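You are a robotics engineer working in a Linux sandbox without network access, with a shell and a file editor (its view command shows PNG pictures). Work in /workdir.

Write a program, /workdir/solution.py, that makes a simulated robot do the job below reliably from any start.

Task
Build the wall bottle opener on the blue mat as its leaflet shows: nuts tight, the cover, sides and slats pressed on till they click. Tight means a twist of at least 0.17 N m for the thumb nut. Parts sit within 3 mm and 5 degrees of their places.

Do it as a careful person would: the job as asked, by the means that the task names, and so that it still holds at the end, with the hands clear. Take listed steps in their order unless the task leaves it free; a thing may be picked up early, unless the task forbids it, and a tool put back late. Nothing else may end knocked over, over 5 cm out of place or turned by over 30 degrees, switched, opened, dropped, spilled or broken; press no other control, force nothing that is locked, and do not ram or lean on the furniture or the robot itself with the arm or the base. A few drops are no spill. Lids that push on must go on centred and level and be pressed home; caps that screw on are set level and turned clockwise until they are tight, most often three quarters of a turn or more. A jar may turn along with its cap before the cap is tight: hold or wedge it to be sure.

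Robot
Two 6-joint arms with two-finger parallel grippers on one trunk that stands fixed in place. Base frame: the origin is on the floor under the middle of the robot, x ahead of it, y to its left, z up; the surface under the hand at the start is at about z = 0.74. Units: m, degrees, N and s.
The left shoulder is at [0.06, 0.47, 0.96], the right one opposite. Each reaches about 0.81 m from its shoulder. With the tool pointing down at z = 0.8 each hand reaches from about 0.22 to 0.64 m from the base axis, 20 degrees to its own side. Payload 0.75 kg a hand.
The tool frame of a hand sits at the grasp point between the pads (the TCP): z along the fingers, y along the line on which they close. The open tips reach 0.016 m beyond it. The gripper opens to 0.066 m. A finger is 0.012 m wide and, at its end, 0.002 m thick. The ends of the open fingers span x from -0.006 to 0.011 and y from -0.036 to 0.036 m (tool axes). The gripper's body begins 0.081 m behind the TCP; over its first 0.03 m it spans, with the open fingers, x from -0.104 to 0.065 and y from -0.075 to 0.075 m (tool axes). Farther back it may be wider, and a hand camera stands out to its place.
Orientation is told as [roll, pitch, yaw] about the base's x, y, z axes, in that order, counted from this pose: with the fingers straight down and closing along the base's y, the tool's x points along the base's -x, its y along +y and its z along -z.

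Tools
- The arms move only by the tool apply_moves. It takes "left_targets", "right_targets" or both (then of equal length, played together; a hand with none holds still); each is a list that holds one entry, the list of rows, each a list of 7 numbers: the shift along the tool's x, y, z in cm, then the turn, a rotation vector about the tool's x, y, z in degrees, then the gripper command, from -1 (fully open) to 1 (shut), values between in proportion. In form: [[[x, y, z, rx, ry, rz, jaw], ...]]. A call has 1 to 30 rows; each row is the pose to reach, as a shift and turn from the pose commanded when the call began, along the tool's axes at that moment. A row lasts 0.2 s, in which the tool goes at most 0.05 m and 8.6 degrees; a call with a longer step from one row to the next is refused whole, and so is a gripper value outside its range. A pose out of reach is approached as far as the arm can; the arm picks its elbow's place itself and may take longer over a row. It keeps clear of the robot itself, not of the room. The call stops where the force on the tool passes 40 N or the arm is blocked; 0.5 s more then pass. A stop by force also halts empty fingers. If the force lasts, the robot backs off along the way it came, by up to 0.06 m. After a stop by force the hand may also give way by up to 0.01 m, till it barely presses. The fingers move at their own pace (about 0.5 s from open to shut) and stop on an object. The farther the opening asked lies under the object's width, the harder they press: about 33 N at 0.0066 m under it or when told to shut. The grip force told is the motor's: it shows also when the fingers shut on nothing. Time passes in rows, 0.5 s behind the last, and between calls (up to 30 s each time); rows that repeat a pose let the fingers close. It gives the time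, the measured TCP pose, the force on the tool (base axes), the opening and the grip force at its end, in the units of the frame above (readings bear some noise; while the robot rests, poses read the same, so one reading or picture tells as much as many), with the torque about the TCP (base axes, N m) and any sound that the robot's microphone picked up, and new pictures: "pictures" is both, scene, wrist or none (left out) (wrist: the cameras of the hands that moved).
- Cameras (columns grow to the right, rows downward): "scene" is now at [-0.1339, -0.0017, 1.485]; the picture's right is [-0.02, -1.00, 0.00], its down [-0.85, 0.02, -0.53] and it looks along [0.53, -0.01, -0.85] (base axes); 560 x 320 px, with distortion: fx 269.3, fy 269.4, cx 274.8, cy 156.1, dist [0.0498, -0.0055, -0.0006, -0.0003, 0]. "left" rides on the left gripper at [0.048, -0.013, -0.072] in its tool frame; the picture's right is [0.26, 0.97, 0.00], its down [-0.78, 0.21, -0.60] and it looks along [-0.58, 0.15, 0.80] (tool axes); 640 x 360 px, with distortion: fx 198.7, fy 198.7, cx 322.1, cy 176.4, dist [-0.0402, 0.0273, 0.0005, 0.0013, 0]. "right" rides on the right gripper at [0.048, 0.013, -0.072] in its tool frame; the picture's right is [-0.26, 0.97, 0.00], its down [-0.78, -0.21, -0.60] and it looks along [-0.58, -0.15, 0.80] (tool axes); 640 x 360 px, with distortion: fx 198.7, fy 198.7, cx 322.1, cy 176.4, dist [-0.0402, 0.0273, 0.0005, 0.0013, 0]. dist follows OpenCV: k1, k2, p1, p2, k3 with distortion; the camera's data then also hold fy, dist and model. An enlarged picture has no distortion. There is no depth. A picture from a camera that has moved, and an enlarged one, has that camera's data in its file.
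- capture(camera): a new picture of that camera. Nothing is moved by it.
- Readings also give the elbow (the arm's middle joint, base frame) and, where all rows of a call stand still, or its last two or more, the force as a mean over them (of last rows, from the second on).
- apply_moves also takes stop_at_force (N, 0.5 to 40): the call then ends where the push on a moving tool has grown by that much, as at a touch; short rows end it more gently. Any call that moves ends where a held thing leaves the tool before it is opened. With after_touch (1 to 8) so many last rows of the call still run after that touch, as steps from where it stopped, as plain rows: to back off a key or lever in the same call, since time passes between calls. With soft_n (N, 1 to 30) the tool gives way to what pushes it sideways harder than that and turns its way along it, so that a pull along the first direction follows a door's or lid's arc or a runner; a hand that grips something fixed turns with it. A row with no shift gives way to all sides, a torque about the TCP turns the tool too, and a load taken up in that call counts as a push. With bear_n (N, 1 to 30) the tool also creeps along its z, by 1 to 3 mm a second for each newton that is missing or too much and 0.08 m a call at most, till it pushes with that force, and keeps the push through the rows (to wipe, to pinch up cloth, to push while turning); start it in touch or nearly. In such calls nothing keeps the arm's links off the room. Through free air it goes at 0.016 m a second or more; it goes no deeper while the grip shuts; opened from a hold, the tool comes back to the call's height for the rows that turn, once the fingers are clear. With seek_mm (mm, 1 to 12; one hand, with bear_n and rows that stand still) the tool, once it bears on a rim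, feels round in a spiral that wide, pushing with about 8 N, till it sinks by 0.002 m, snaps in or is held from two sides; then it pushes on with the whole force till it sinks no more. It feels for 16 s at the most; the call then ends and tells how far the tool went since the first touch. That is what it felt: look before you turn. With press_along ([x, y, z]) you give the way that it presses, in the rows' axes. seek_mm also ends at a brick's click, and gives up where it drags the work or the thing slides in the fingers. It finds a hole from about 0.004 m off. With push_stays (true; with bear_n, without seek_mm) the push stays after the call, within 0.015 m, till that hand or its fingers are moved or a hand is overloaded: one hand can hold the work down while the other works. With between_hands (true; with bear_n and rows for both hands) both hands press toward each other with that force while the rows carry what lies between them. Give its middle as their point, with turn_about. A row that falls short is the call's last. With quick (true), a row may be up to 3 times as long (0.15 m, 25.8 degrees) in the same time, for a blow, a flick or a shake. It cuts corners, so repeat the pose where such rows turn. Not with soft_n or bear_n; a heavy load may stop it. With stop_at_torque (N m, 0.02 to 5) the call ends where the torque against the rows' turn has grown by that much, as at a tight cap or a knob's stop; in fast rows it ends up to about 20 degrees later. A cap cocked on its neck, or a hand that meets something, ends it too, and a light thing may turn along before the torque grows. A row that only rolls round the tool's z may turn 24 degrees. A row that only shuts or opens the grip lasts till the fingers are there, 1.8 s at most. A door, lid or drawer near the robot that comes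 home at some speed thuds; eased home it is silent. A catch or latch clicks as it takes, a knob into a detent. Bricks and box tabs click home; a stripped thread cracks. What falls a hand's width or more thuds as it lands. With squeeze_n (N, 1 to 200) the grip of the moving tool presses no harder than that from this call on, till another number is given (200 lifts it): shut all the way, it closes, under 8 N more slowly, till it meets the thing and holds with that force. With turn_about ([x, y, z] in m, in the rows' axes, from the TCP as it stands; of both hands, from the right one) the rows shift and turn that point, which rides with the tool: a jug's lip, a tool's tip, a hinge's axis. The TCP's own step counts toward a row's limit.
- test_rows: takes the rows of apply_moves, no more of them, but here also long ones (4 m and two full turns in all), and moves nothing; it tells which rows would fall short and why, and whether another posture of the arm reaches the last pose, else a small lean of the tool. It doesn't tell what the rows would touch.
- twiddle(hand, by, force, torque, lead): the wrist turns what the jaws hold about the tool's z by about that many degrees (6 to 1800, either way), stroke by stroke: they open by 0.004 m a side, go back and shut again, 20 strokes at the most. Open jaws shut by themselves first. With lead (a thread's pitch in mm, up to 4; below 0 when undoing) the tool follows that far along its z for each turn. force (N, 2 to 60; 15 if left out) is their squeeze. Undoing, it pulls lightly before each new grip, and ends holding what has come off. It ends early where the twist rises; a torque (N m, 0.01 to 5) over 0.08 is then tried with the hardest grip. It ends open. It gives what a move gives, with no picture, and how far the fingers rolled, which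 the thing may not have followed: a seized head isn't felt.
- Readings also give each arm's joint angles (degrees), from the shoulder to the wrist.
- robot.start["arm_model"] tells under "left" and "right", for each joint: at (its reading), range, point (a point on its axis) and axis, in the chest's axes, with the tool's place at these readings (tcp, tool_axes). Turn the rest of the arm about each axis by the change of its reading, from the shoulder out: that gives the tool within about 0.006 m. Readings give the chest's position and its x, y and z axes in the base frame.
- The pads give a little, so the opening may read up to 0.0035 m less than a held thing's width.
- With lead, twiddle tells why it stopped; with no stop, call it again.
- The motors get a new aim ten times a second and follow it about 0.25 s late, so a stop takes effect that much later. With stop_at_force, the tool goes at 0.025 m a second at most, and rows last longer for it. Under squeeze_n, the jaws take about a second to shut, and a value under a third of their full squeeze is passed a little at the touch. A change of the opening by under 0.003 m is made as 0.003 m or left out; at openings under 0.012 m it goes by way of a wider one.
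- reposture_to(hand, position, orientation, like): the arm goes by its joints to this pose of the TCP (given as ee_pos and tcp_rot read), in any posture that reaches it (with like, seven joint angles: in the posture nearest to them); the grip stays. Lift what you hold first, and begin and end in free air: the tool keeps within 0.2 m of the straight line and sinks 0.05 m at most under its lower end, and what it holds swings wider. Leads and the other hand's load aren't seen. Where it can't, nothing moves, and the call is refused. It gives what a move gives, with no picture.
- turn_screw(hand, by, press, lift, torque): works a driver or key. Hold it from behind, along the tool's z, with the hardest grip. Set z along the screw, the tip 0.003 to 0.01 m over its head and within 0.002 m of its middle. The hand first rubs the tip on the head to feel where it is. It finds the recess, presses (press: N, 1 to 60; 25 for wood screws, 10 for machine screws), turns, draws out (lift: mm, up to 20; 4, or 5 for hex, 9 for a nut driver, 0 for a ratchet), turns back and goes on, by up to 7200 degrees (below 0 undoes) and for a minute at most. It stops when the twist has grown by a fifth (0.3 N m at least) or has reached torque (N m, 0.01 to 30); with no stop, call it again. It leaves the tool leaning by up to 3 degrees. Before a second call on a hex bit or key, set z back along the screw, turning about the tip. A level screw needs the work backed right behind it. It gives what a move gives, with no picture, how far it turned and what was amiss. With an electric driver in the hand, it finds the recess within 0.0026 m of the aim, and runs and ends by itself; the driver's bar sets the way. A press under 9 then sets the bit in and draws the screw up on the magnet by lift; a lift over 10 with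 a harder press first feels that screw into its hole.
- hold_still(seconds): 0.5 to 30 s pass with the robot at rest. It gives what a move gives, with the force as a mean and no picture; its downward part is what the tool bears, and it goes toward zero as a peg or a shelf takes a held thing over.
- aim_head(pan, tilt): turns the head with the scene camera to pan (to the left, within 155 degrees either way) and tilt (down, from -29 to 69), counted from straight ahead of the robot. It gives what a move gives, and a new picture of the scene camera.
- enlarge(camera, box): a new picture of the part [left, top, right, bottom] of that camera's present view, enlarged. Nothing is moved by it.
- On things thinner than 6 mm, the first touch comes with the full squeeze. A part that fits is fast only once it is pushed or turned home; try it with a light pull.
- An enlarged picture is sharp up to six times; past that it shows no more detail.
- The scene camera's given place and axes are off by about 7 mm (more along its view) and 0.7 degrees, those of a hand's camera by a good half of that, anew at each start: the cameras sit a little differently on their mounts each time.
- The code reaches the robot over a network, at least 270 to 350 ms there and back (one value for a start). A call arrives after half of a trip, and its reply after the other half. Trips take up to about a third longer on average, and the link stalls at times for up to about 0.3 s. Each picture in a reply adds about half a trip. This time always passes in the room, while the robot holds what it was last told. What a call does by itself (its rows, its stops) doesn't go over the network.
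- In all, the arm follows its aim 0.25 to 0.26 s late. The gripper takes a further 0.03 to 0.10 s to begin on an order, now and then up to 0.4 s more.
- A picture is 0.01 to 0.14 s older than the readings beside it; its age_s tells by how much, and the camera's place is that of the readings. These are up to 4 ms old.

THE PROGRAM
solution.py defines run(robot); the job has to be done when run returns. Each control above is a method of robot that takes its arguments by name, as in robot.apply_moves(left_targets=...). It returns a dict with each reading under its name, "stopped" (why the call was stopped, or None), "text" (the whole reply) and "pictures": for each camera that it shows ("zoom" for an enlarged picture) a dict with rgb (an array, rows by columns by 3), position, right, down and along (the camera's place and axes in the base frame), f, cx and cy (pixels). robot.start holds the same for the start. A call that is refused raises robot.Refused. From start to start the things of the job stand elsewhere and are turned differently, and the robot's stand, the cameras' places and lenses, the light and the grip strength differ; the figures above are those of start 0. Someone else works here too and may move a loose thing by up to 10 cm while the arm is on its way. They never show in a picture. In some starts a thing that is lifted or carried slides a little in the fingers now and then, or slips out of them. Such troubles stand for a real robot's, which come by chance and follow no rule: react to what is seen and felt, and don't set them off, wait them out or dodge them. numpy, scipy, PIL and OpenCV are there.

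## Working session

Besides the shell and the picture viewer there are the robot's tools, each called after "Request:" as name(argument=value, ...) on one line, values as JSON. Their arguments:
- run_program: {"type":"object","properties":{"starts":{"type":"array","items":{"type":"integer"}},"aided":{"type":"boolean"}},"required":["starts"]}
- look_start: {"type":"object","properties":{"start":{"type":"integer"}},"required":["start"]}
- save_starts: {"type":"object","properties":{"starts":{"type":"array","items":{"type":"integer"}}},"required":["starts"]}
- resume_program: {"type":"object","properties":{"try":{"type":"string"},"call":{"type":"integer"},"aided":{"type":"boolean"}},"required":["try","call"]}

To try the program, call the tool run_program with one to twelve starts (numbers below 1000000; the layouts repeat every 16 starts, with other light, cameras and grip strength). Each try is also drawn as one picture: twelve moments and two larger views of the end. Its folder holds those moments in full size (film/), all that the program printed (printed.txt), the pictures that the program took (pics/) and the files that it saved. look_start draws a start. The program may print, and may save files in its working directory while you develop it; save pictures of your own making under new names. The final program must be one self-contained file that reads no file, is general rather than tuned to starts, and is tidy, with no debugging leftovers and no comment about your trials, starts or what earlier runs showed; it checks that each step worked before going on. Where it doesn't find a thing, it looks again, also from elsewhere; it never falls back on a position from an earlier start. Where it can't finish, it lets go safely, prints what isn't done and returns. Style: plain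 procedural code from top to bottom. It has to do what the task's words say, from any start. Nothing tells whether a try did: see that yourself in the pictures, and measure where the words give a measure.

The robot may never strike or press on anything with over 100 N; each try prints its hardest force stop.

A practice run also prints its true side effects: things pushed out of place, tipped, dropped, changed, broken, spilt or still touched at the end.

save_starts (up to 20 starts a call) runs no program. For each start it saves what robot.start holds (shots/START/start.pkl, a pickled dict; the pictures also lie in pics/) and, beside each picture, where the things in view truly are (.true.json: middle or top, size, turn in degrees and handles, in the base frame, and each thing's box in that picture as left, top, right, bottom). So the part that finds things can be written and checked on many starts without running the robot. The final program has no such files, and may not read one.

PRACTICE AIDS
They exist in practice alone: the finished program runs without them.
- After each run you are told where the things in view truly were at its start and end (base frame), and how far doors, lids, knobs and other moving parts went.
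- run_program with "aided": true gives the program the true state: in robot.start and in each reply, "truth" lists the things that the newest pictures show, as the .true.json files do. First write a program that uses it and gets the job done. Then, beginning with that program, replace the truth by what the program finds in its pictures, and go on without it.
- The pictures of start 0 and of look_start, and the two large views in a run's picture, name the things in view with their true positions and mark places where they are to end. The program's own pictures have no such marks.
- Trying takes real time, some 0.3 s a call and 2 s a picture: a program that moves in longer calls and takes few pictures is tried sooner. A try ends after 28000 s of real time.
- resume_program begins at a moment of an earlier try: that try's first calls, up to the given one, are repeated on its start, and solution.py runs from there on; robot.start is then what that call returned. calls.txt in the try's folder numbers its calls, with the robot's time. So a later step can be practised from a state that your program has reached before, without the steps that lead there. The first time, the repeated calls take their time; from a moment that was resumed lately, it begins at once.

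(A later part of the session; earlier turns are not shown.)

```bash
cd /workdir; cat src/a_geometry.py src/b_vision.py
```

```text
"""Builds the wall bottle opener on the blue mat, in the order of its leaflet.

Things are found and measured by fitting the edges of their shapes to the pictures. Each picture of
a hand camera also teaches the program how that arm's true pose differs from its readings.
Lengths are in metres and angles in radians; only the shapes are given in millimetres.
"""
import contextlib
import itertools

import cv2
import numpy as np
from scipy.spatial import ConvexHull
from scipy.spatial.transform import Rotation

MM = 0.001
DEG = np.pi / 180
TABLE = 0.74
UP = np.array([0.0, 0.0, 1.0])
HANDS = ('left', 'right')


# ---------------------------------------------------------------- rigid motions

def pose(turn=np.eye(3), place=(0, 0, 0)):
    out = np.zeros(np.broadcast_shapes(np.shape(turn)[:-2], np.shape(place)[:-1]) + (4, 4))
    out[..., :3, :3], out[..., :3, 3], out[..., 3, 3] = turn, place, 1
    return out


def rotation(vector):
    return Rotation.from_rotvec(vector).as_matrix()


def about(axis, angle):
    """Rotation matrices about the x, y or z axis (0, 1, 2), for one angle or an array of them."""
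    i, j = (axis + 1) % 3, (axis + 2) % 3
    out = np.zeros(np.shape(angle) + (3, 3))
    out[..., axis, axis] = 1
    out[..., i, i] = out[..., j, j] = np.cos(angle)
    out[..., j, i], out[..., i, j] = np.sin(angle), -np.sin(angle)
    return out


def flat(x, y, z, yaw=0.0):
    return pose(about(2, yaw), (x, y, z))


def raised(frame, height):
    return flat(0, 0, height) @ frame


def invert(frame):
    back = np.swapaxes(frame[..., :3, :3], -1, -2)
    return pose(back, -(back @ frame[..., :3, 3:])[..., 0])


def carry(frame, points):
    return points @ frame[:3, :3].T + frame[:3, 3]


def twisted(frame, twist, pivot=None):
    """The frame shifted by twist[:3] and turned by twist[3:] about the pivot (its origin if none)."""
    pivot = frame[:3, 3] if pivot is None else pivot
    turn = rotation(twist[3:])
    return pose(turn @ frame[:3, :3], pivot + turn @ (frame[:3, 3] - pivot) + twist[:3])


def difference(start, end):
    """The twist that takes start to end."""
    turn = Rotation.from_matrix(end[:3, :3] @ start[:3, :3].T).as_rotvec()
    return np.r_[end[:3, 3] - start[:3, 3], turn]


def size(vector):
    return float(np.linalg.norm(vector))


def yaw_of(frame):
    return np.arctan2(frame[1, 0], frame[0, 0])


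def upright(frame):
    return frame[2, 2] > 0.9


def spread(shift=0.0, height=0.0, tilt=0.0, yaw=0.0):
    """Columns of twists, each as large as the doubt about a pose in that direction."""
    sizes = np.array([shift, shift, height, tilt, tilt, yaw])
    return np.diag(sizes)[:, sizes > 0]


# ---------------------------------------------------------------- shapes

def straight_edge(start, end, normals, gap):
    start, end = np.array(start, float), np.array(end, float)
    length = size(end - start)
    count = max(1, round(length / gap))
    along = (end - start) / length
    points = start + np.outer(0.7 + (np.arange(count) + 0.5) / count * (length - 1.4), along)
    return np.hstack([points, np.tile(np.r_[along, normals[0], normals[1]], (count, 1))])


def round_edge(x, y, radius, z, slopes, gap):
    """A circle between two faces, whose normals rise by these slopes (degrees) from straight outward."""
    angle = np.linspace(0, 2 * np.pi, max(14, round(8 * radius / gap)), endpoint=False)
    out = np.column_stack([np.cos(angle), np.sin(angle), 0 * angle])
    normals = [out * np.cos(slope * DEG) + UP * np.sin(slope * DEG) for slope in slopes]
    return np.hstack([out * radius + (x, y, z), np.cross(UP, out), *normals])


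def box_edges(low, high, top_only, gap):
    edges = []
    for i, a, b in np.ndindex(3, 2, 2):
        j, k = (i + 1) % 3, (i + 2) % 3
        start = low.copy()
        start[j], start[k] = (low, high)[a][j], (low, high)[b][k]
        end = start.copy()
        end[i] = high[i]
        if not top_only:
            edges.append(straight_edge(start, end, (np.eye(3)[j] * (2 * a - 1), np.eye(3)[k] * (2 * b - 1)), gap))
        elif i < 2 and start[2] == high[2]:
            edges.append(straight_edge(start, end, (UP, UP), gap))
    return edges


def make_shape(*pieces, gap=1.2):
    """Edge points and convex solids of a list of pieces.

    box: a solid with slightly rounded edges; block: one without; rim: only the top edges of a box; rod: an upright
    cylinder with chamfers at its foot and head; cap: one with a rounded head; hole: a circle on a face that looks up or down;
    wire: one edge; hull: a solid round points.
    """
    edges, rods, corners = [np.zeros((0, 12))], [], []
    for kind, *numbers in pieces:
        numbers = np.array(numbers, float)
        if kind in ('box', 'block', 'rim'):
            low, high = numbers[0::2], numbers[1::2]
            if kind != 'block':
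                inset = 0.17 * (kind == 'box')
                edges += box_edges(low + inset, high - inset, kind == 'rim', gap)
            if kind != 'rim':
                corners.append(np.array([np.where(pick, high, low) for pick in np.ndindex(2, 2, 2)]))
        elif kind in ('rod', 'cap'):
            x, y, radius, low, high, foot, head = numbers
            circles = [(radius, low + foot, (0, -45 if foot else -90))]
            if kind == 'cap':
                circles += [(radius - head * (1 - np.cos(slope * DEG)), high - head * (1 - np.sin(slope * DEG)), (slope - 15, slope + 15))
                            for slope in (15, 45, 75)]
            else:
                circles += [(radius, high - head, (0, 45)), (radius - head, high, (45, 90))] if head else [(radius, high, (0, 90))]
            edges += [round_edge(x, y, *circle, gap) for circle in circles]
            rods.append(np.array([x, y, radius, low + foot, high - head]) * MM)
            ring = about(2, np.arange(12) * np.pi / 6) @ (radius, 0, 0)
            corners.append(np.vstack([ring + (x, y, low), ring + (x, y, high)]))
        elif kind == 'hole':
            edges.append(round_edge(*numbers[:4], [90 * numbers[4]] * 2, gap))
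        elif kind == 'wire':
            edges.append(straight_edge(*numbers, (UP, -UP), gap))
        else:
            corners.append(numbers)
    edges = np.vstack(edges)
    edges[:, :3] *= MM
    solids = [(np.unique(ConvexHull(c * MM).equations.round(7), axis=0), c.min(0) * MM, c.max(0) * MM) for c in corners]
    every = np.vstack(corners) * MM
    return {'edges': edges, 'gap': gap * MM, 'rods': rods, 'solids': solids, 'corners': every,
            'middle': (every.min(0) + every.max(0)) / 2, 'radius': size(np.ptp(every, axis=0)) / 2}


def both_faces(x, y, radius, top):
    return ('hole', x, y, radius, top, 1), ('hole', x, y, radius, 0, -1)


# The poses of panels in the tray's rack, seen from the mat's middle.
SLOTS = [flat(x, 0, 0.0065, np.pi / 2) for x in (-0.222, -0.172, -0.122)]
SHAPES = {
    'bench': make_shape(
        ('rim', -75, 75, -180, 180, 0, 2), ('box', -255, -95, -205, 215, 0, 4),
        ('block', -75, 75, -180, 180, -9, 2),
        ('block', -250, -100, 167, 177, 0, 12), ('block', -250, -100, 113, 123, 0, 12),
        ('block', -153, -143, -200, -80, 0, 12), ('block', -207, -197, -200, -80, 0, 12),
        ('block', -242, -106, -46, 46, 0, 18), gap=3),
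    'board': make_shape(
        ('box', -165, 165, -56, 56, 0, 19.9), ('rim', 142.7, 151.6, -36.7, 36.7, 0, 19.8),
        ('rim', 77.5, 138.5, 36.7, 49.3, 0, 19.8), ('rim', 77.5, 138.5, -49.3, -36.7, 0, 19.8),
        ('rod', 16, 0, 13.3, 20, 28, 0, 1), ('hole', 16, 0, 10.6, 28, 1),
        ('rod', -135, 0, 2.7, 20, 49, 0, 0), ('rod', -45, 0, 2.7, 20, 49, 0, 0), gap=2),
    'plinth': make_shape(('box', -64, 64, -26, 26, 0, 10), *both_faces(-45, 0, 3.5, 10), *both_faces(45, 0, 3.5, 10)),
    'opener': make_shape(
        ('box', -58, 58, -21, 21, 0, 5), *both_faces(-45, 0, 3.5, 5), *both_faces(45, 0, 3.5, 5),
        ('hull', (-23, -5, 5), (-23, 5, 5), *[(x, y, z) for x, w, h in ((-12, 16, 16), (9, 19, 21))
                                              for y, z in ((-w, 5), (-0.65 * w, h), (0.65 * w, h), (w, 5))]),
        ('rim', 20, 24, -12.5, 12.5, 5, 12), ('block', 20, 24, -12.5, 12.5, 5, 12)),
    'nut': make_shape(('rod', 0, 0, 11.8, 8, 21, 0, 0), ('rod', 0, 0, 7.6, 0, 8, 0, 0), *both_faces(0, 0, 3, 21)),
    'slug': make_shape(('rod', 0, 0, 10, 0, 20, 1, 1)),
    'cover': make_shape(('cap', 0, 0, 18, 0, 26, 0, 2), ('hole', 0, 0, 13.6, 0, -1)),
    'bottom': make_shape(('box', -36, 36, -4, 4, 0, 49)),
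    'side': make_shape(('box', -48, 48, -6, 6, 9.3, 52), ('box', -30, 30, -6, 6, 0, 9.3),
                       ('rod', -29, 0, 3, 52, 61, 0, 1), ('rod', 29, 0, 3, 52, 61, 0, 1)),
    'slat': make_shape(('box', -17, 17, -54, 54, 0, 10), *both_faces(0, -43, 3.3, 10), *both_faces(0, 43, 3.3, 10)),
}

# What else stands on the table, seen from the mat's middle: the next kit and the leaflet.
SURROUNDINGS = make_shape(
    ('block', -295, 600, -268, 900, -40, 0), ('block', -257, 85, 243, 700, -9, 4),
    ('block', -88, 28, 246, 520, 0, 26), ('block', -126, 66, 257, 335, 20, 127), ('block', -99, 41, 335, 470, 0, 80),
    ('hull', *[(x, y, z) for y in (257, 335) for x, z in ((-102, 125), (42, 125), (-57, 262), (-3, 262))]),
    ('block', -215, -185, 262, 480, 0, 88),
    ('hull', *[(x, y, z) for y in (-240, 240) for x, z in ((160, 0), (400, 0), (250, 270), (400, 270))]))

# One finger in the tool's frame, with y counted from its gripping face.
FINGER_WIRES = [((4.85, -0.1, 16), (-4.85, -0.1, 16)), ((-5, 0, 15), (-17.7, 3.5, -20)), ((5.15, 3.4, 15), (12.3, 18.4, -20)),
                ((-0.9, 2.1, -3), (4.6, 4.7, -30)), ((-1.6, 2, -3), (-11.2, 4.7, -30))]
FINGER_HULLS = [[(x, y, z) for x, z, inner, outer in ((5, 16, 0, 3), (-5, 16, 0, 3), (16.2, -38, 5.6, 26.3), (-24.4, -38, 5.6, 26.3))
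                 for y in (inner, outer)],
                [(x, y, z) for y in (6, 31) for x, z in ((16, -39), (25, -51), (26.5, -58), (24, -66), (28, -85), (-28, -85), (-25, -39))]]


def finger_shape(opening):
    """Both fingers in the tool's frame, at this opening."""
    pieces = []
    for side in (-1, 1):
        def at(*points):
            return [(x, side * (opening / 2 / MM + y), z) for x, y, z in points]
        pieces += [('wire', *at(*wire)) for wire in FINGER_WIRES]
        pieces += [('hull', *at(*hull)) for hull in FINGER_HULLS]
    return make_shape(*pieces)


def outline(shape, eye):
    """Points and directions of those edges of a shape that face the eye, all in the shape's frame.

    Where a surface is rounded, an edge shows only as a silhouette.
    """
    edges = shape['edges']
    ray = eye - edges[:, :3]
    first, second = (ray * edges[:, 6:9]).sum(1) > 0, (ray * edges[:, 9:]).sum(1) > 0
    rounded = np.abs((edges[:, 6:9] * edges[:, 9:]).sum(1) - np.cos(30 * DEG)) < 0.01
    parts, shown = [edges[:, :6]], [np.where(rounded, first ^ second, first | second)]
    for x, y, radius, low, high in shape['rods']:
        away = np.hypot(eye[0] - x, eye[1] - y)
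        heights = np.linspace(low + MM, high - MM, max(2, round((high - low) / shape['gap'])))
        for side in (-1, 1):
            angle = np.arctan2(eye[1] - y, eye[0] - x) + side * np.arccos(min(1, radius / away))
            line = np.tile([x + radius * np.cos(angle), y + radius * np.sin(angle), 0, 0, 0, 1], (len(heights), 1))
            line[:, 2] = heights
            parts.append(line)
            shown.append(np.full(len(heights), away > 1.3 * radius))
    index = np.nonzero(np.concatenate(shown))[0]
    edges = np.vstack(parts)[index]
    return edges[:, :3], edges[:, 3:], index


def hidden(points, eye, body):
    """Which points the body hides from the eye."""
    back = invert(body['pose'])
    eye = carry(back, eye)
    rays = carry(back, points) - eye
    out = np.zeros(len(points), bool)
    for planes, _, _ in body['shape']['solids']:
        rate = rays @ planes[:, :3].T + 1e-12
        share = -(planes[:, :3] @ eye + planes[:, 3] + 0.0008) / rate
        out |= np.where(rate < 0, share, 0).max(1) < np.minimum(np.where(rate > 0, share, 1).min(1), 1)
    return out


def distance(points, bodies, limit=0.07):
    """How far each point is from the nearest body, up to the limit; below zero inside one."""
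    every = points.reshape(-1, 3)
    out = np.full(len(every), limit)
    for body in bodies:
        local = carry(invert(body['pose']), every)
        shape = body['shape']
        around = np.nonzero(((local - shape['middle']) ** 2).sum(1) < (shape['radius'] + limit) ** 2)[0]
        local = local[around]
        for planes, low, high in shape['solids']:
            outside = np.linalg.norm(np.maximum(np.maximum(low - local, local - high), 0), axis=1)
            near = outside < out[around]
            depth = (local[near] @ planes[:, :3].T + planes[:, 3]).max(1)
            depth = np.where(depth > 0, np.maximum(depth, outside[near]), depth)
            out[around[near]] = np.minimum(out[around[near]], depth)
    return out.reshape(points.shape[:-1])


# ---------------------------------------------------------------- fitting shapes to pictures

# Rounds of a fit: how far edges are looked for, and how far off they may lie in each step (pixels).
ROUNDS = ((8, (4, 3, 2.5)), (6, (2.5, 2, 1.5)), (4, (1.2, 1, 1)))
FINER = ROUNDS[1:]
CHANCE = np.random.default_rng(0)


def picture_of(raw):
    axes = Rotation.from_matrix(np.column_stack([raw['right'], raw['down'], raw['along']])).as_matrix()
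    return {'pose': pose(axes, raw['position']), 'focal': np.array([raw['f'], raw.get('fy', raw['f'])]),
            'centre': np.array([raw['cx'], raw['cy']]), 'lens': raw.get('dist', [0] * 5),
            'image': cv2.GaussianBlur(raw['rgb'].astype(np.float32), (0, 0), 0.7)}


def project(picture, points):
    local = carry(invert(picture['pose']), points)
    depth = np.maximum(local[..., 2], 1e-4)
    x, y = np.clip(local[..., 0] / depth, -2.2, 2.2), np.clip(local[..., 1] / depth, -2.2, 2.2)
    k1, k2, p1, p2, k3 = picture['lens']
    r = x * x + y * y
    scale = 1 + r * (k1 + r * (k2 + r * k3))
    bent = np.stack([x * scale + 2 * p1 * x * y + p2 * (r + 2 * x * x),
                     y * scale + p1 * (r + 2 * y * y) + 2 * p2 * x * y], -1)
    return bent * picture['focal'] + picture['centre'], depth


def in_frame(picture, pixels, depth, border=4):
    height, width = picture['image'].shape[:2]
    return (depth > 0.02) & (pixels > border).all(-1) & (pixels < (width - 1 - border, height - 1 - border)).all(-1)


def edge_samples(picture, bodies, screens=(), spacing=5):
    """Evenly spaced edge points of the bodies that the picture should show, past the screens."""
    eye = picture['pose'][:3, 3]
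    columns = []
    for number, body in enumerate(bodies):
        points, along, index = outline(body['shape'], carry(invert(body['pose']), eye))
        columns.append((carry(body['pose'], points), along @ body['pose'][:3, :3].T * body['shape']['gap'],
                        index, np.full(len(index), number)))
    points, along, index, owner = map(np.concatenate, zip(*columns))
    pixels, depth = project(picture, points)
    step = (project(picture, points + 0.05 * along)[0] - pixels) / 0.05
    length = np.linalg.norm(step, axis=1) + 1e-9
    keep = np.nonzero(in_frame(picture, pixels, depth) & (index * 0.618 % 1 < length / spacing - 1e-6))[0]
    for body in [*bodies, *screens]:
        keep = keep[~hidden(points[keep], eye, body)]
    normal = step[keep, ::-1] * (1, -1) / length[keep, None]
    return {'point': points[keep], 'pixel': pixels[keep], 'normal': normal, 'depth': depth[keep],
            'owner': owner[keep], 'index': index[keep]}


def colours_at(picture, pixels):
    return cv2.remap(picture['image'], pixels.astype(np.float32), None, cv2.INTER_LINEAR, borderMode=cv2.BORDER_REPLICATE)


def edges_across(picture, samples, reach):
    """Places and strengths (0 to 1) of the picture's edges along each sample's normal."""
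    pixel, normal = samples['pixel'][:, None], samples['normal'][:, None]
    if not len(pixel):
        return np.zeros((2, 0, 2 * reach + 1))
    line = pixel + np.arange(-reach - 2, reach + 3)[:, None] * normal
    colour = sum(colours_at(picture, line + side * normal[..., ::-1] * (-1, 1)) for side in (-1.3, 0, 1.3)) / 3
    change = np.linalg.norm(colour[:, 2:] - colour[:, :-2], axis=2) / 2
    before, here, after = change[:, :-2], change[:, 1:-1], change[:, 2:]
    peak = (here > before) & (here >= after)
    place = np.arange(-reach, reach + 1) + 0.5 * peak * (before - after) / np.minimum(before - 2 * here + after, -1e-6)
    contrast = (here / (colour[:, 2:-2].mean(2) + 30)) ** 2
    return place, peak * contrast / (contrast + 0.04 ** 2)


def pixel_motion(picture, points, pivot, twists):
    """How the points move in the picture for each of the twists about the pivot."""
    local = carry(invert(picture['pose']), points)
    move = (twists[:3].T + np.cross(twists[3:].T, (points - pivot)[:, None])) @ picture['pose'][:3, :3]
    return (move[..., :2] - move[..., 2:] * (local[:, :2] / local[:, 2:])[:, None]) / local[:, 2:, None] * picture['focal']


def edge_maps(picture, blur):
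    """Half-size maps of the edges' strength for twelve directions."""
    if 'edges' not in picture:
        image = picture['image']
        dx, dy = cv2.Sobel(image, -1, 1, 0) / 8, cv2.Sobel(image, -1, 0, 1) / 8
        xx, xy, yy = (dx * dx).sum(2), (dx * dy).sum(2), (dy * dy).sum(2)
        contrast = (xx + yy) / (image.mean(2) + 30) ** 2
        strength, angle = contrast / (contrast + 0.05 ** 2), np.arctan2(2 * xy, xx - yy)
        picture['edges'] = [cv2.pyrDown(strength * np.exp(6 * (np.cos(angle - k * np.pi / 6) - 1))) for k in range(12)]
    if blur not in picture:
        picture[blur] = np.stack([cv2.GaussianBlur(layer, (0, 0), blur / 2) for layer in picture['edges']]) * (blur + 1) / 2
    return picture[blur]


def edge_support(maps, pixels, normals):
    """The mean of the maps over each row of pixels."""
    layer = np.round(np.arctan2(normals[:, 1], normals[:, 0]) / (np.pi / 12)).astype(int) % 12
    column = np.clip(pixels[..., 0] / 2 + 0.5, 0, maps.shape[2] - 1).astype(int)
    row = np.clip(pixels[..., 1] / 2 + 0.5, 0, maps.shape[1] - 1).astype(int)
    return maps[layer, row, column].mean(-1)


def mover(members, twists, pivot=None):
    """Bodies and pictures that move as one, and the doubt about their pose."""
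    pivot = members[0]['pose'][:3, 3] if pivot is None else pivot
    return {'members': members, 'twists': twists, 'pivot': pivot.copy(), 'moved': np.zeros(twists.shape[1])}


def shift_mover(group, amount):
    twist = group['twists'] @ amount
    for member in group['members']:
        member['pose'] = twisted(member['pose'], twist, group['pivot'])
    group['pivot'] += twist[:3]
    group['moved'] += amount


def sample_motion(picture, bodies, samples, group):
    members = [id(member) for member in group['members']]
    sense = np.array([id(body) in members for body in bodies], float) - (id(picture) in members)
    return pixel_motion(picture, samples['point'], group['pivot'], group['twists']) * sense[samples['owner'], None, None]


def rough_fit(picture, bodies, screens, group, again=True):
    """Moves a group to the best of many random poses within its doubt, then searches ever closer.

    After a long move it searches again from there.
    """
    samples = edge_samples(picture, bodies, screens, spacing=5 if len(bodies) == 1 else 11)
    if len(samples['pixel']) < 12:
        return
    motion = sample_motion(picture, bodies, samples, group)
    count = motion.shape[1]
    doubt = np.median(np.linalg.norm(motion, axis=(1, 2)))
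    best, scatter = np.zeros(count), 1.3 * np.eye(count)
    for blur, tries in ((10, 2500), (6, 1500), (3, 600), (2, 300)):
        if blur > max(doubt, 3):
            continue
        maps, tries = edge_maps(picture, blur), tries * count // 6
        for _ in range(2):
            guesses = best + CHANCE.standard_normal((tries, count)) @ scatter.T
            guesses[0] = best
            pixels = samples['pixel'] + np.tensordot(guesses, motion, (1, 1))
            merit = edge_support(maps, pixels, samples['normal']) - 0.006 * ((guesses + group['moved']) ** 2).sum(1)
            leaders = guesses[np.argsort(-merit)[:max(14, tries // 40)]]
            best = leaders[0]
            scatter = np.linalg.cholesky((leaders - best).T @ (leaders - best) / len(leaders) + 1e-4 * np.eye(count))
    shift_mover(group, best)
    if again and np.median(np.linalg.norm(best @ motion, axis=1)) > 12:
        rough_fit(picture, bodies, screens, group, False)


def fine_fit(pictures, bodies, screens, groups, rounds=ROUNDS):
    """Least-squares fit of the groups' poses. Notes in each body how many of its edge points were in
    view and how well they match, and in each group the doubt that is left."""
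    ends = np.cumsum([0] + [len(group['moved']) for group in groups])
    for reach, widths in rounds:
        columns = []
        for picture in pictures:
            samples = edge_samples(picture, bodies, screens)
            motion = np.hstack([sample_motion(picture, bodies, samples, group) for group in groups])
            noise = np.hypot(1, 0.0003 * picture['focal'][0] / samples['depth'])
            columns.append(((motion * samples['normal'][:, None]).sum(2), noise, samples['owner'],
                            *edges_across(picture, samples, reach)))
        slope, noise, owner, place, strength = map(np.concatenate, zip(*columns))
        moved = np.concatenate([group['moved'] for group in groups])
        step = np.zeros(len(moved))
        for width in widths:
            scale = np.maximum(width, 0.8 * noise)[:, None]
            merit = strength * np.exp(-0.5 * ((place - (slope @ step)[:, None]) / scale) ** 2)
            match = merit.max(1)
            weighted = slope.T * (0.5 * match / noise ** 2)
            doubt = np.linalg.inv(weighted @ slope + np.eye(len(moved)))
            step = doubt @ (weighted @ place[np.arange(len(place)), merit.argmax(1)] - moved)
        for group, first, last in zip(groups, ends, ends[1:]):
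            shift_mover(group, step[first:last])
            group['doubt'] = doubt[first:last, first:last]
    for number, body in enumerate(bodies):
        body['seen'] = int((owner == number).sum())
        body['match'] = match[owner == number].sum() / max(body['seen'], 1)
    return match.sum() / max(len(match), 1), len(match)
```

```bash
cd /workdir; cat src/c_find.py src/d_arms.py
```

```text
# ---------------------------------------------------------------- finding things

# Lit and shaded tone of each part against the table's: log brightness, red over green, green over blue.
TONES = {
    'plinth': ((1.1, -0.25, -0.11), (0.5, -0.09, 0.11)), 'opener': ((0.0, -0.23, -0.18), (-0.9, -0.2, -0.17)),
    'bottom': ((0.55, 0.03, 0.13), (-0.55, 0.26, 0.48)), 'side': ((0.8, -0.1, 0.14), (-0.4, 0.17, 0.55)),
    'slat': ((0.22, 0.47, 0.08), (-0.3, 0.6, 0.25)), 'nut': ((1.0, -0.19, 0.04), (-0.75, 0.2, 0.68)),
    'slug': ((1.2, -0.34, -0.24), (-0.4, -0.08, 0.05)), 'cover': ((0.7, -0.15, 0.04), (0.0, -0.05, 0.19))}
# The turn about its own z after which a part looks and fits the same.
SYMMETRY = {'board': 360, 'plinth': 180, 'opener': 360, 'bottom': 180, 'side': 180, 'slat': 180,
            'nut': 15, 'slug': 15, 'cover': 15}
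ROUND = ('nut', 'slug', 'cover')
SLOTTED = ('side', 'bottom')
# How else a part may lie after a fall: turned about its own x (degrees), or propped up on something (mm).
PROPPED, ON_SIDE = ((0, 4), (0, 12)), ((90, 0),)
FALLS = {'nut': ((62, 0), (90, 0), (180, 0)), 'slug': ON_SIDE, 'cover': ((90, 0), (180, 0)), 'bottom': ON_SIDE, 'side': ON_SIDE,
         'plinth': PROPPED, 'opener': PROPPED, 'slat': PROPPED}
# How many of a shape's first solids have tops on which a part may come to rest.
SUPPORTS = {'bench': 7, 'surroundings': 3, 'board': 1, 'plinth': 1, 'opener': 1}
# Where the board's middle is looked for, from the robot; and the parts, from the mat's middle.
BOARD_AREA = np.array([[0.38, -0.25], [0.75, 0.33]])
AREA = np.array([[-0.30, -0.28], [0.18, 0.32]])


def grid(low, high, step):
    x, y = np.meshgrid(np.arange(low[0], high[0], step), np.arange(low[1], high[1], step), indexing='ij')
    return np.stack([x, y, 0 * x], -1)


BOARD_SHIFTS = grid((-0.02, -0.008), (0.021, 0.009), 0.004)[:, ::2].reshape(-1, 3)


def find_mat(picture, board):
    """The pose of the rectangle of the mat's size that best covers the blue near the board; or None."""
    step = 0.002
    points = grid(board['pose'][:2, 3] - (0.25, 0.35), board['pose'][:2, 3] + (0.25, 0.35), step) + UP * TABLE
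    pixels, depth = project(picture, points)
    covered = hidden(points.reshape(-1, 3), picture['pose'][:3, 3], board).reshape(depth.shape)
    shown = in_frame(picture, pixels, depth) & ~covered
    colour = np.log(colours_at(picture, pixels) + 8)
    colour -= np.median(colour[shown], axis=0)
    blue = np.minimum((colour[..., 2] - colour[..., 0]) / 0.8, (colour[..., 2] - colour[..., 1]) / 0.43)
    blue = np.clip((blue - 0.35) / 0.25, -0.6, 1) * shown
    best = (0.04, None)
    for yaw in np.arange(-25, 25.1, 1) * DEG:
        offset = grid((-0.2, -0.2), (0.201, 0.201), step) @ about(2, yaw)
        kernel = (np.abs(offset[..., :2]) < (0.075, 0.18)).all(-1)
        merit = cv2.filter2D(blue, -1, kernel / kernel.sum(), borderType=cv2.BORDER_CONSTANT)
        merit[np.linalg.norm(points - board['pose'][:3, 3], axis=-1) > 0.16] = 0
        if merit.max() > best[0]:
            best = (merit.max(), flat(*points.reshape(-1, 3)[merit.argmax()], yaw))
    return best[1]


def joined(tiles):
    """One picture out of several enlarged ones of the same view."""
    def inner(picture):
        return np.array([[picture['focal'][0], 0, picture['centre'][0]],
                         [0, picture['focal'][1], picture['centre'][1]], [0, 0, 1]])
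    whole = dict(tiles[0])
    sizes = [np.array(tile['image'].shape[1::-1]) for tile in tiles]
    maps = [inner(whole) @ whole['pose'][:3, :3].T @ tile['pose'][:3, :3] @ np.linalg.inv(inner(tile)) for tile in tiles]
    corners = np.vstack([cv2.perspectiveTransform(np.array([[(0.0, 0.0), span]]), warp)[0] for span, warp in zip(sizes, maps)])
    low = np.ceil(corners.min(0))
    span = tuple((corners.max(0) - low - 1).astype(int))
    total, weight = 0, 1e-9
    for tile, warp in zip(tiles, maps):
        warp = np.array([[1, 0, -low[0]], [0, 1, -low[1]], [0, 0, 1]]) @ warp
        fade = np.outer(*[np.bartlett(n) + 0.01 for n in tile['image'].shape[:2]]).astype(np.float32)
        fade = cv2.warpPerspective(fade, warp, span)[..., None]
        total = total + fade * cv2.warpPerspective(tile['image'], warp, span, borderMode=cv2.BORDER_REPLICATE)
        weight = weight + fade
    whole.update(image=(total / weight).astype(np.float32), centre=whole['centre'] - low)
    return whole


def tone_match(job, picture, kind, pixels):
    """From 0 to 1: how well the colour at each pixel suits this kind of part."""
    if 'table tone' not in picture:
        places, depth = project(picture, carry(job['bench']['pose'], grid((-0.28, -0.26), (0.14, 0.24), 0.01)))
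        places = places[in_frame(picture, places, depth)]
        picture['table tone'] = np.median(colours_at(picture, places[None])[0], axis=0) if len(places) else 90.0
    rows = np.resize(pixels, (len(pixels) // 1000 + 1, 1000, 2))
    level = np.log((colours_at(picture, rows).reshape(-1, 3)[:len(pixels)] + 8) / (picture['table tone'] + 8))
    leeway = (0.3, 0.08, 0.12)
    tone = np.column_stack([level.mean(1), -np.diff(level)]) / leeway
    lit, shaded = np.array(TONES[kind]) / leeway
    share = np.clip((tone - lit) @ (shaded - lit) / size(shaded - lit) ** 2, 0, 1)
    return np.exp(-0.5 * ((tone - lit - np.outer(share, shaded - lit)) ** 2).sum(1))


def colour_match(job, picture, body, screens):
    corners = body['shape']['corners']
    mix = np.random.default_rng(0).dirichlet(np.full(len(corners), 2.5 / len(corners)), 60)
    points = carry(body['pose'], mix @ corners)
    pixels, depth = project(picture, points)
    shown = in_frame(picture, pixels, depth)
    for screen in screens:
        shown &= ~hidden(points, picture['pose'][:3, 3], screen)
    return tone_match(job, picture, body['kind'], pixels[shown]).mean() if shown.sum() > 3 else 0.0


def resting_height(bodies, kind, points):
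    """The height of that among the bodies on which a part rests when its middle is over these points."""
    if kind == 'board':
        return np.full(points.shape[:-1], TABLE + 0.002)
    height = np.full(points.shape[:-1], TABLE)
    for body in bodies:
        reach = 0.45 * SHAPES[kind]['radius'] if body['kind'] == 'bench' and kind not in ROUND else 0
        local = carry(invert(body['pose']), points)[..., :2]
        for _, low, high in body['shape']['solids'][:SUPPORTS.get(body['kind'], 0)]:
            over = ((local > low[:2] - reach) & (local < high[:2] + reach)).all(-1)
            height = np.where(over, np.maximum(height, body['pose'][2, 3] + high[2]), height)
    return height


def lying(kind, tipped):
    """The pose of a part that rests with its middle over the origin."""
    turn = about(0, tipped * DEG)
    middle = turn @ SHAPES[kind]['middle']
    return pose(turn, (-middle[0], -middle[1], -(SHAPES[kind]['corners'] @ turn.T)[:, 2].min()))


def unexplained(picture, maps, known):
    """The edge maps with what the known bodies account for toned down."""
    covered = np.zeros(maps.shape[1:], np.uint8)
    for body in known:
        corners, depths = project(picture, carry(body['pose'], body['shape']['corners']))
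        if body['kind'] in TONES and depths.min() > 0.01:
            cv2.fillConvexPoly(covered, cv2.convexHull(np.int32(corners / 2)), 1)
        elif body['kind'] in ('board', 'bench'):
            for pixel in edge_samples(picture, [body], spacing=3)['pixel']:
                cv2.circle(covered, np.int32(pixel / 2 + 0.5), 2, 1, -1)
    return np.where(covered > 0, np.float32(0.25), np.minimum(maps, 0.7))


def likely_poses(job, picture, kind, screens, tipped, propped):
    """The places and turns at which the picture's edges look most like the part."""
    shape, rest = SHAPES[kind], lying(kind, tipped)
    step = max(0.0025, shape['radius'] / 26)
    if kind == 'board':
        places = grid(*BOARD_AREA, step).reshape(-1, 3)
    else:
        places = carry(job['bench']['pose'], grid(*AREA, step).reshape(-1, 3))
    places[:, 2] = resting_height(screens, kind, places) + propped * MM
    middles = places + carry(rest, shape['middle'])
    pixels, depth = project(picture, middles)
    tone = np.ones(len(places))
    if kind != 'board':
        upper = project(picture, places + 1.9 * carry(rest, shape['middle']))[0]
        tone = np.maximum(tone_match(job, picture, kind, pixels), tone_match(job, picture, kind, upper))
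    keep = in_frame(picture, pixels, depth) & (tone > 0.08) & (distance(middles, screens, 0.01) > 0.002)
    if not keep.any():
        return []
    places, pixels = places[keep], pixels[keep]
    maps = unexplained(picture, edge_maps(picture, 6 if kind == 'board' else 3), screens)
    yaws = [0] if kind in ROUND and tipped % 180 == 0 else np.arange(0, 360 if tipped else SYMMETRY[kind], 4 if step > 0.003 else 6)
    merit = np.zeros((len(places), len(yaws)))
    cells = np.unique(places[:, :2] // (0.1 * np.median(depth[keep])), axis=0, return_inverse=True)[1].ravel()
    for cell in range(cells.max() + 1):
        inside = np.nonzero(cells == cell)[0]
        anchor = inside[len(inside) // 2]
        for column, yaw in enumerate(yaws):
            frame = flat(*places[anchor], yaw * DEG) @ rest
            points, along, _ = outline(shape, carry(invert(frame), picture['pose'][:3, 3]))
            some = slice(0, None, len(points) // 70 + 1)
            template = project(picture, carry(frame, points[some]))[0]
            tangent = project(picture, carry(frame, points[some] + 1e-4 * along[some]))[0] - template
            merit[inside, column] = edge_support(maps, pixels[inside, None] + template - pixels[anchor], tangent[:, ::-1] * (1, -1))
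    merit *= 1 + tone[keep, None]
    found = []
    while len(found) < 50 and merit.max() > 0:
        row, column = np.unravel_index(merit.argmax(), merit.shape)
        found += [flat(*places[row], (yaws[column] + flip) * DEG) @ rest for flip in range(0, SYMMETRY[kind], 180)]
        merit[np.linalg.norm(places[:, :2] - places[row, :2], axis=1) < 2.5 * step] = 0
    return found


def middle_of(body):
    return carry(body['pose'], body['shape']['middle'])


def in_line(picture, body, others):
    """Whether the body only covers a known one of its kind."""
    eye = picture['pose'][:3, 3]
    ray = (middle_of(body) - eye) / size(middle_of(body) - eye)
    return any(other['kind'] == body['kind'] and size(np.cross(middle_of(other) - eye, ray)) < 0.008 for other in others)


def bar_contrast(picture, opener):
    """Above zero if the opener's shiny bar is at the end where its pose has it."""
    spots = (grid((19, -8), (25.1, 8.1), 1) + (0, 0, 12)) * MM
    bar, hood = [colours_at(picture, project(picture, carry(opener['pose'], spots * (end, 1, 1)))[0]) for end in (1, -1)]
    return np.ptp(bar.mean((1, 2))) - np.ptp(hood.mean((1, 2)))


def merit_of(job, picture, body, screens):
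    """From 0 to 1: how well a fitted body agrees with the picture and with what else is known."""
    others = [screen for screen in screens if screen['kind'] != 'bench']
    inner = carry(body['pose'], 0.7 * body['shape']['corners'] + 0.3 * body['shape']['middle'])
    if distance(inner, others, 0.01).min() < 0 or in_line(picture, body, others):
        return 0
    if sum(kind == body['kind'] and size(middle - middle_of(body)) < 0.008 for kind, middle in job['sought in vain']) > 1:
        return 0
    if body['kind'] == 'opener' and bar_contrast(picture, body) < 0:
        return 0
    merit = body['match'] * body['seen'] / (body['seen'] + 3)
    if body['kind'] == 'board':
        return merit
    by_leaflet = carry(invert(job['bench']['pose']), middle_of(body))[0] > 0.115
    return merit * min(1, 0.4 + colour_match(job, picture, body, screens)) * (0.85 if by_leaflet else 1)


def search(job, picture, kind, screens, tipped=0, propped=0, least=0.47):
    """The body of this kind that fits the picture best, apart from those that are known; or None."""
    maps = np.minimum(edge_maps(picture, 6 if kind == 'board' else 3), 0.7)
    bodies = []
    for frame in likely_poses(job, picture, kind, screens, tipped, propped):
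        body = {'kind': kind, 'shape': SHAPES[kind], 'pose': frame}
        samples = edge_samples(picture, [body], screens)
        if len(samples['pixel']) > 8:
            body.update(seen=len(samples['pixel']), match=edge_support(maps, samples['pixel'], samples['normal']))
            bodies.append(body)
    bodies = sorted(bodies, key=lambda body: -merit_of(job, picture, body, screens))[:6]
    if kind in SLOTTED and not tipped:
        bodies += [{'kind': kind, 'shape': SHAPES[kind], 'pose': job['bench']['pose'] @ slot} for slot in SLOTS]
    for body in bodies:
        height, tilt = 0.006 if propped or kind == 'board' else 0.001, 10 * DEG * (propped > 0)
        rough_fit(picture, [body], screens, mover([body], spread(0.005 if kind == 'board' else 0.0015, 0, tilt, 2 * DEG), middle_of(body)))
        fine_fit([picture], [body], screens, [mover([body], spread(0.004, height, tilt, 3 * DEG), middle_of(body))])
        body['merit'] = merit_of(job, picture, body, screens)
    return max((body for body in bodies if body['merit'] > least), key=lambda body: body['merit'], default=None)


def refit(picture, body, shifts):
    """The best of the fits of a lying body that begin at these shifts from its pose."""
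    trials = [dict(body, pose=pose(place=shift) @ body['pose']) for shift in shifts]
    for trial in trials * 2:
        fine_fit([picture], [trial], [], [mover([trial], spread(0.006, 0.004, 0, 3 * DEG))])
    return max(trials, key=lambda trial: trial['match'])


def find_bench(job, picture):
    """Finds the board, the mat and the tray, and corrects the picture's pose by their known sizes."""
    board = search(job, picture, 'board', [], least=0.3)
    if board is None:
        return False
    board = refit(picture, board, BOARD_SHIFTS)
    sight = board['pose'][:3, 3] - picture['pose'][:3, 3]
    board['pose'][:3, 3] += sight * (TABLE + 0.002 - board['pose'][2, 3]) / sight[2]
    movers = [mover([picture], spread(0.007, 0.01, 0.7 * DEG, 0.7 * DEG)), mover([board], spread(0.02, 0, 0, 3 * DEG))]
    fine_fit([picture], [board], [], movers)
    mat = find_mat(picture, board)
    if mat is None:
        return False
    bench = {'kind': 'bench', 'shape': SHAPES['bench'], 'pose': mat}
    fine_fit([picture], [bench, board], [], movers + [mover([bench], spread(0.004, 0, 0, DEG))])
    job.update(board=board, bench=bench, surroundings={'kind': 'surroundings', 'shape': SURROUNDINGS, 'pose': bench['pose']})
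    return bench['match'] > 0.35 and board['match'] > 0.6


# ---------------------------------------------------------------- the arms

DOWN = np.diag([-1.0, 1.0, -1.0])
FLANGE = about(1, np.pi / 2)
SHOULDERS = {'left': np.array([0.06, 0.47, 0.96]), 'right': np.array([0.06, -0.47, 0.96])}
UPPER_ARM, FOREARM, HAND = np.array([0.05955, 0, 0.3]), 0.3, 0.19974
FULL_OPENING = 0.066
TIP = np.array([0, 0, 0.013])
JOINT_RANGE = np.array([(-170, -40, 24, -168, 10, -170), (170, 68, 160, 168, 120, 170)]) * DEG
# How far each joint's command leads its reading when it turns backward and forward.
PLAY = np.array([(-0.3, -2.0, -1.1, -0.15, -0.25, -0.3), (0.33, -0.55, -0.15, 0.25, 0.15, 0.3)]) * DEG
STIFFNESS = np.array([100, 230, 265, 67, 70, 20])
# An arm's errors: joint offsets, sag, the shoulder's place, and a lasting and a passing twist of the tool.
ERROR_SIZES = np.r_[np.array([1.5, 1.5, 1.5, 2.5, 2, 1.5, 0.4, 0.4, 0.6]) * DEG, 0.018, 0.013, 0.004,
                    [0.005] * 3, [0.6 * DEG] * 3, [0.0012] * 3, [0.25 * DEG] * 3]


def arm_at(hand, joints):
    """The tool's pose and the elbow's place at these joint angles."""
    waist, shoulder, elbow, roll, pitch, twist = np.moveaxis(joints, -1, 0)
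    fore = about(2, waist) @ about(1, shoulder + elbow - np.pi / 2)
    last = fore @ about(0, roll) @ about(1, pitch) @ about(0, twist)
    middle = SHOULDERS[hand] + about(2, waist) @ about(1, shoulder) @ UPPER_ARM
    return pose(last @ FLANGE, middle + FOREARM * fore[..., 0] + HAND * last[..., 0]), middle


def joints_at(hand, tool):
    x, y, z = np.moveaxis(tool[..., :3, 3] - HAND * tool[..., :3, 2] - SHOULDERS[hand], -1, 0)
    upper, span = size(UPPER_ARM), np.sqrt(x * x + y * y + z * z)
    waist, slope = np.arctan2(y, x), np.arctan2(np.hypot(x, y), z)
    rise, drop = [np.arccos(np.clip((a * a + span ** 2 - b * b) / (2 * a * span), -1, 1)) for a, b in ((upper, FOREARM), (FOREARM, upper))]
    shoulder = slope - rise - np.arctan2(UPPER_ARM[0], UPPER_ARM[2])
    wrist = about(1, np.pi / 2 - slope - drop) @ about(2, -waist) @ tool[..., :3, :3] @ FLANGE.T
    return np.stack([waist, shoulder, slope + drop - shoulder, np.arctan2(wrist[..., 1, 0], -wrist[..., 2, 0]),
                     np.arccos(np.clip(wrist[..., 0, 0], -1, 1)), np.arctan2(wrist[..., 0, 1], wrist[..., 0, 2])], -1)


def joint_errors(joints, error):
    _, shoulder, elbow, roll, pitch, _ = np.moveaxis(joints, -1, 0)
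    fore = shoulder + elbow
    levers = np.stack([np.sin(shoulder) + np.sin(fore) - 1.5, np.sin(fore) - 0.9, np.sin(fore + pitch * np.cos(roll)) / 2], -1)
    return error[:6] + (2 * levers * error[6:9]) @ np.eye(6)[[1, 2, 4]]


def tool_error(error):
    return twisted(np.eye(4), error[12:18] + error[18:])


def true_tool(arm, joints, error):
    """Where the tool that carries the camera truly is at these readings."""
    return pose(place=error[9:12]) @ arm_at(arm['hand'], joints + joint_errors(joints, error))[0] @ tool_error(error)


def grip_pose(arm):
    return true_tool(arm, arm['joints'], arm['error']) @ arm['fingers']


def joints_for(arm, grip):
    """The readings at which the fingers truly have this pose."""
    error = arm['error']
    true = joints_at(arm['hand'], pose(place=-error[9:12]) @ grip @ invert(tool_error(error) @ arm['fingers']))
    joints = true
    for _ in range(3):
        joints = true - joint_errors(joints, error)
    return joints


def joint_margin(joints):
    return np.minimum(joints - JOINT_RANGE[0], JOINT_RANGE[1] - joints).min(-1)


def read_pose(reply, hand):
    turn = Rotation.from_euler('xyz', reply[hand + '_tcp_rot'], degrees=True).as_matrix()
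    return pose(turn @ DOWN, reply[hand + '_ee_pos'])


def make_arm(robot, hand):
    tool, camera = read_pose(robot.start, hand), picture_of(robot.start['pictures'][hand])
    return {'robot': robot, 'hand': hand, 'aim': tool, 'joints': joints_at(hand, tool), 'seen at': joints_at(hand, tool),
            'angles': robot.start[hand + '_joint angles'], 'opening': FULL_OPENING, 'gap': FULL_OPENING, 'play': PLAY.copy(),
            'error': np.zeros(24), 'doubt': np.diag(ERROR_SIZES ** 2), 'camera': camera, 'mount': invert(tool) @ camera['pose'],
            'fingers': np.eye(4), 'held': None, 'clicked': False, 'adrift': False}


def note(arm, reply):
    hand = arm['hand']
    arm.update(joints=joints_at(hand, read_pose(reply, hand)), gap=reply[hand + '_finger_gap'], angles=reply[hand + '_joint angles'])
    arm['clicked'] |= 'snap' in str(reply.get('heard'))
    if reply['stopped'] or any('out of reach' in key for key in reply):
        arm['aim'] = arm_at(hand, arm['joints'] + PLAY.mean(0))[0]
        arm.update(target=arm['joints'], adrift=True)
    return reply


def send(arm, aims, **options):
    """Runs the rows that lead through these commanded poses."""
    jaw = float(np.clip(1 - 2 * arm['opening'] / FULL_OPENING, -1, 1))
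    steps = invert(arm['aim']) @ np.array(aims)
    turns = Rotation.from_matrix(steps[:, :3, :3]).as_rotvec(degrees=True)
    rows = np.column_stack([steps[:, :3, 3] * 100, turns, np.full(len(steps), jaw)]).tolist()
    reply = arm['robot'].apply_moves(**{arm['hand'] + '_targets': [rows]}, **options)
    arm['aim'] = aims[-1]
    return note(arm, reply)


def between(start, end, step, turn=6 * DEG):
    """Poses along the straight way from start to end, without the start."""
    twist = difference(start, end)
    count = int(max(size(twist[:3]) / step, size(twist[3:]) / turn)) + 1
    return [twisted(start, twist * (k + 1) / count) for k in range(count)]


def follow(arm, path, free=True, **options):
    """Moves through a list of joint readings, with each joint's command leading by its play.

    In free air the play is measured anew on the way. Returns the last reply.
    """
    if free and arm['adrift']:
        regain_aim(arm)
    before = arm['joints'] if free else arm['target']
    travel = np.diff([before, *path], axis=0)
    share = np.clip(0.5 + travel * len(path) / (0.2 * DEG), 0, 1)
    aims, last = [], arm['aim']
    for goal in arm_at(arm['hand'], np.array(path) + arm['play'][0] + share * np.diff(arm['play'], axis=0))[0]:
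        aims += between(last, goal, 0.045, (20 if options.get('quick') else 8.4) * DEG)
        last = goal
    arm['target'] = path[-1]
    count = 10 if options.get('quick') else 21
    for first in range(0, len(aims), count):
        reply = send(arm, aims[first:first + count], **options)
        if reply['stopped']:
            return reply
    if free:
        lead = joints_at(arm['hand'], arm['aim']) - arm['joints']
        turned = np.abs(arm['joints'] - before) > 0.2 * DEG
        excess = lead - arm['play'][0] - share[-1] * (arm['play'][1] - arm['play'][0])
        arm['play'] = np.clip(arm['play'] + 0.25 * turned * excess, PLAY - 0.6 * DEG, PLAY + 0.6 * DEG)
    return reply


def move(arm, goal, step=0.005):
    """Takes the fingers straight to this pose."""
    return follow(arm, joints_for(arm, np.array(between(grip_pose(arm), goal, step))))


def bear(arm, goal, force, rows=4, pull=(0, 0)):
    """Leads the fingers to this pose while they push down on what they touch, and pull it along the table."""
    joints = joints_for(arm, goal)
    tips = placed(arm_at(arm['hand'], joints + 1e-5 * np.eye(7, 6))[0], TIP[None])[:, 0]
    target = joints + (tips[:6] - tips[6]) / 1e-5 @ (*pull, -force) / STIFFNESS
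    return follow(arm, np.linspace(arm['target'], target, rows + 1)[1:], free=False)


def set_opening(arm, opening, **options):
    arm['opening'] = opening
    return send(arm, [arm['aim']] * 2, **options)


def reposture(arm, joints):
    """Goes to these readings by the robot's own way, after which its commanded pose is known."""
    aim = arm_at(arm['hand'], joints + arm['play'].mean(0))[0]
    angles = Rotation.from_matrix(aim[:3, :3] @ DOWN).as_euler('xyz', degrees=True)
    reply = arm['robot'].reposture_to(hand=arm['hand'], position=aim[:3, 3].tolist(), orientation=angles.tolist(),
                                      like=list(arm['angles']))
    arm.update(aim=aim, target=joints, adrift=False)
    return note(arm, reply)


def regain_aim(arm):
    """Sets the commanded pose, which a stop leaves unknown, to where the arm stands. If refused, it stays unknown."""
    with contextlib.suppress(arm['robot'].Refused):
        reposture(arm, arm['joints'])


def age_errors(arm):
    """Forgets the passing part of the arm's error as far as it has moved since its last picture."""
    kept = 0.97 * np.exp(-size((arm['joints'] - arm['seen at']) * (1, 1, 1, 0.4, 0.4, 0.3)) / (25 * DEG))
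    scale = np.r_[np.ones(18), np.full(6, kept)]
    arm['error'] = arm['error'] * scale
    arm['doubt'] = arm['doubt'] * np.outer(scale, scale) + np.diag((1 - scale ** 2) * ERROR_SIZES ** 2)
    arm['seen at'] = arm['joints']


def tool_mover(arm, members, extra):
    """What rides on the tool, with the doubt that the arm's errors leave, and an extra share of their first doubt."""
    tool = true_tool(arm, arm['joints'], arm['error'])
    slopes = np.column_stack([difference(tool, true_tool(arm, arm['joints'], arm['error'] + 1e-5 * unit)) for unit in np.eye(24)]) / 1e-5
    prior = arm['doubt'] + np.diag((extra * ERROR_SIZES) ** 2)
    return dict(mover(members, np.linalg.cholesky(slopes @ prior @ slopes.T), tool[:3, 3]), slopes=slopes, prior=prior)


def learn_errors(arm, group):
    """Takes over what a fit has shown about the tool's pose."""
    gain = group['prior'] @ group['slopes'].T @ np.linalg.inv(group['twists']).T
    arm['error'] = arm['error'] + gain @ group['moved']
    arm['doubt'] = group['prior'] - gain @ (np.eye(6) - group['doubt']) @ gain.T
```

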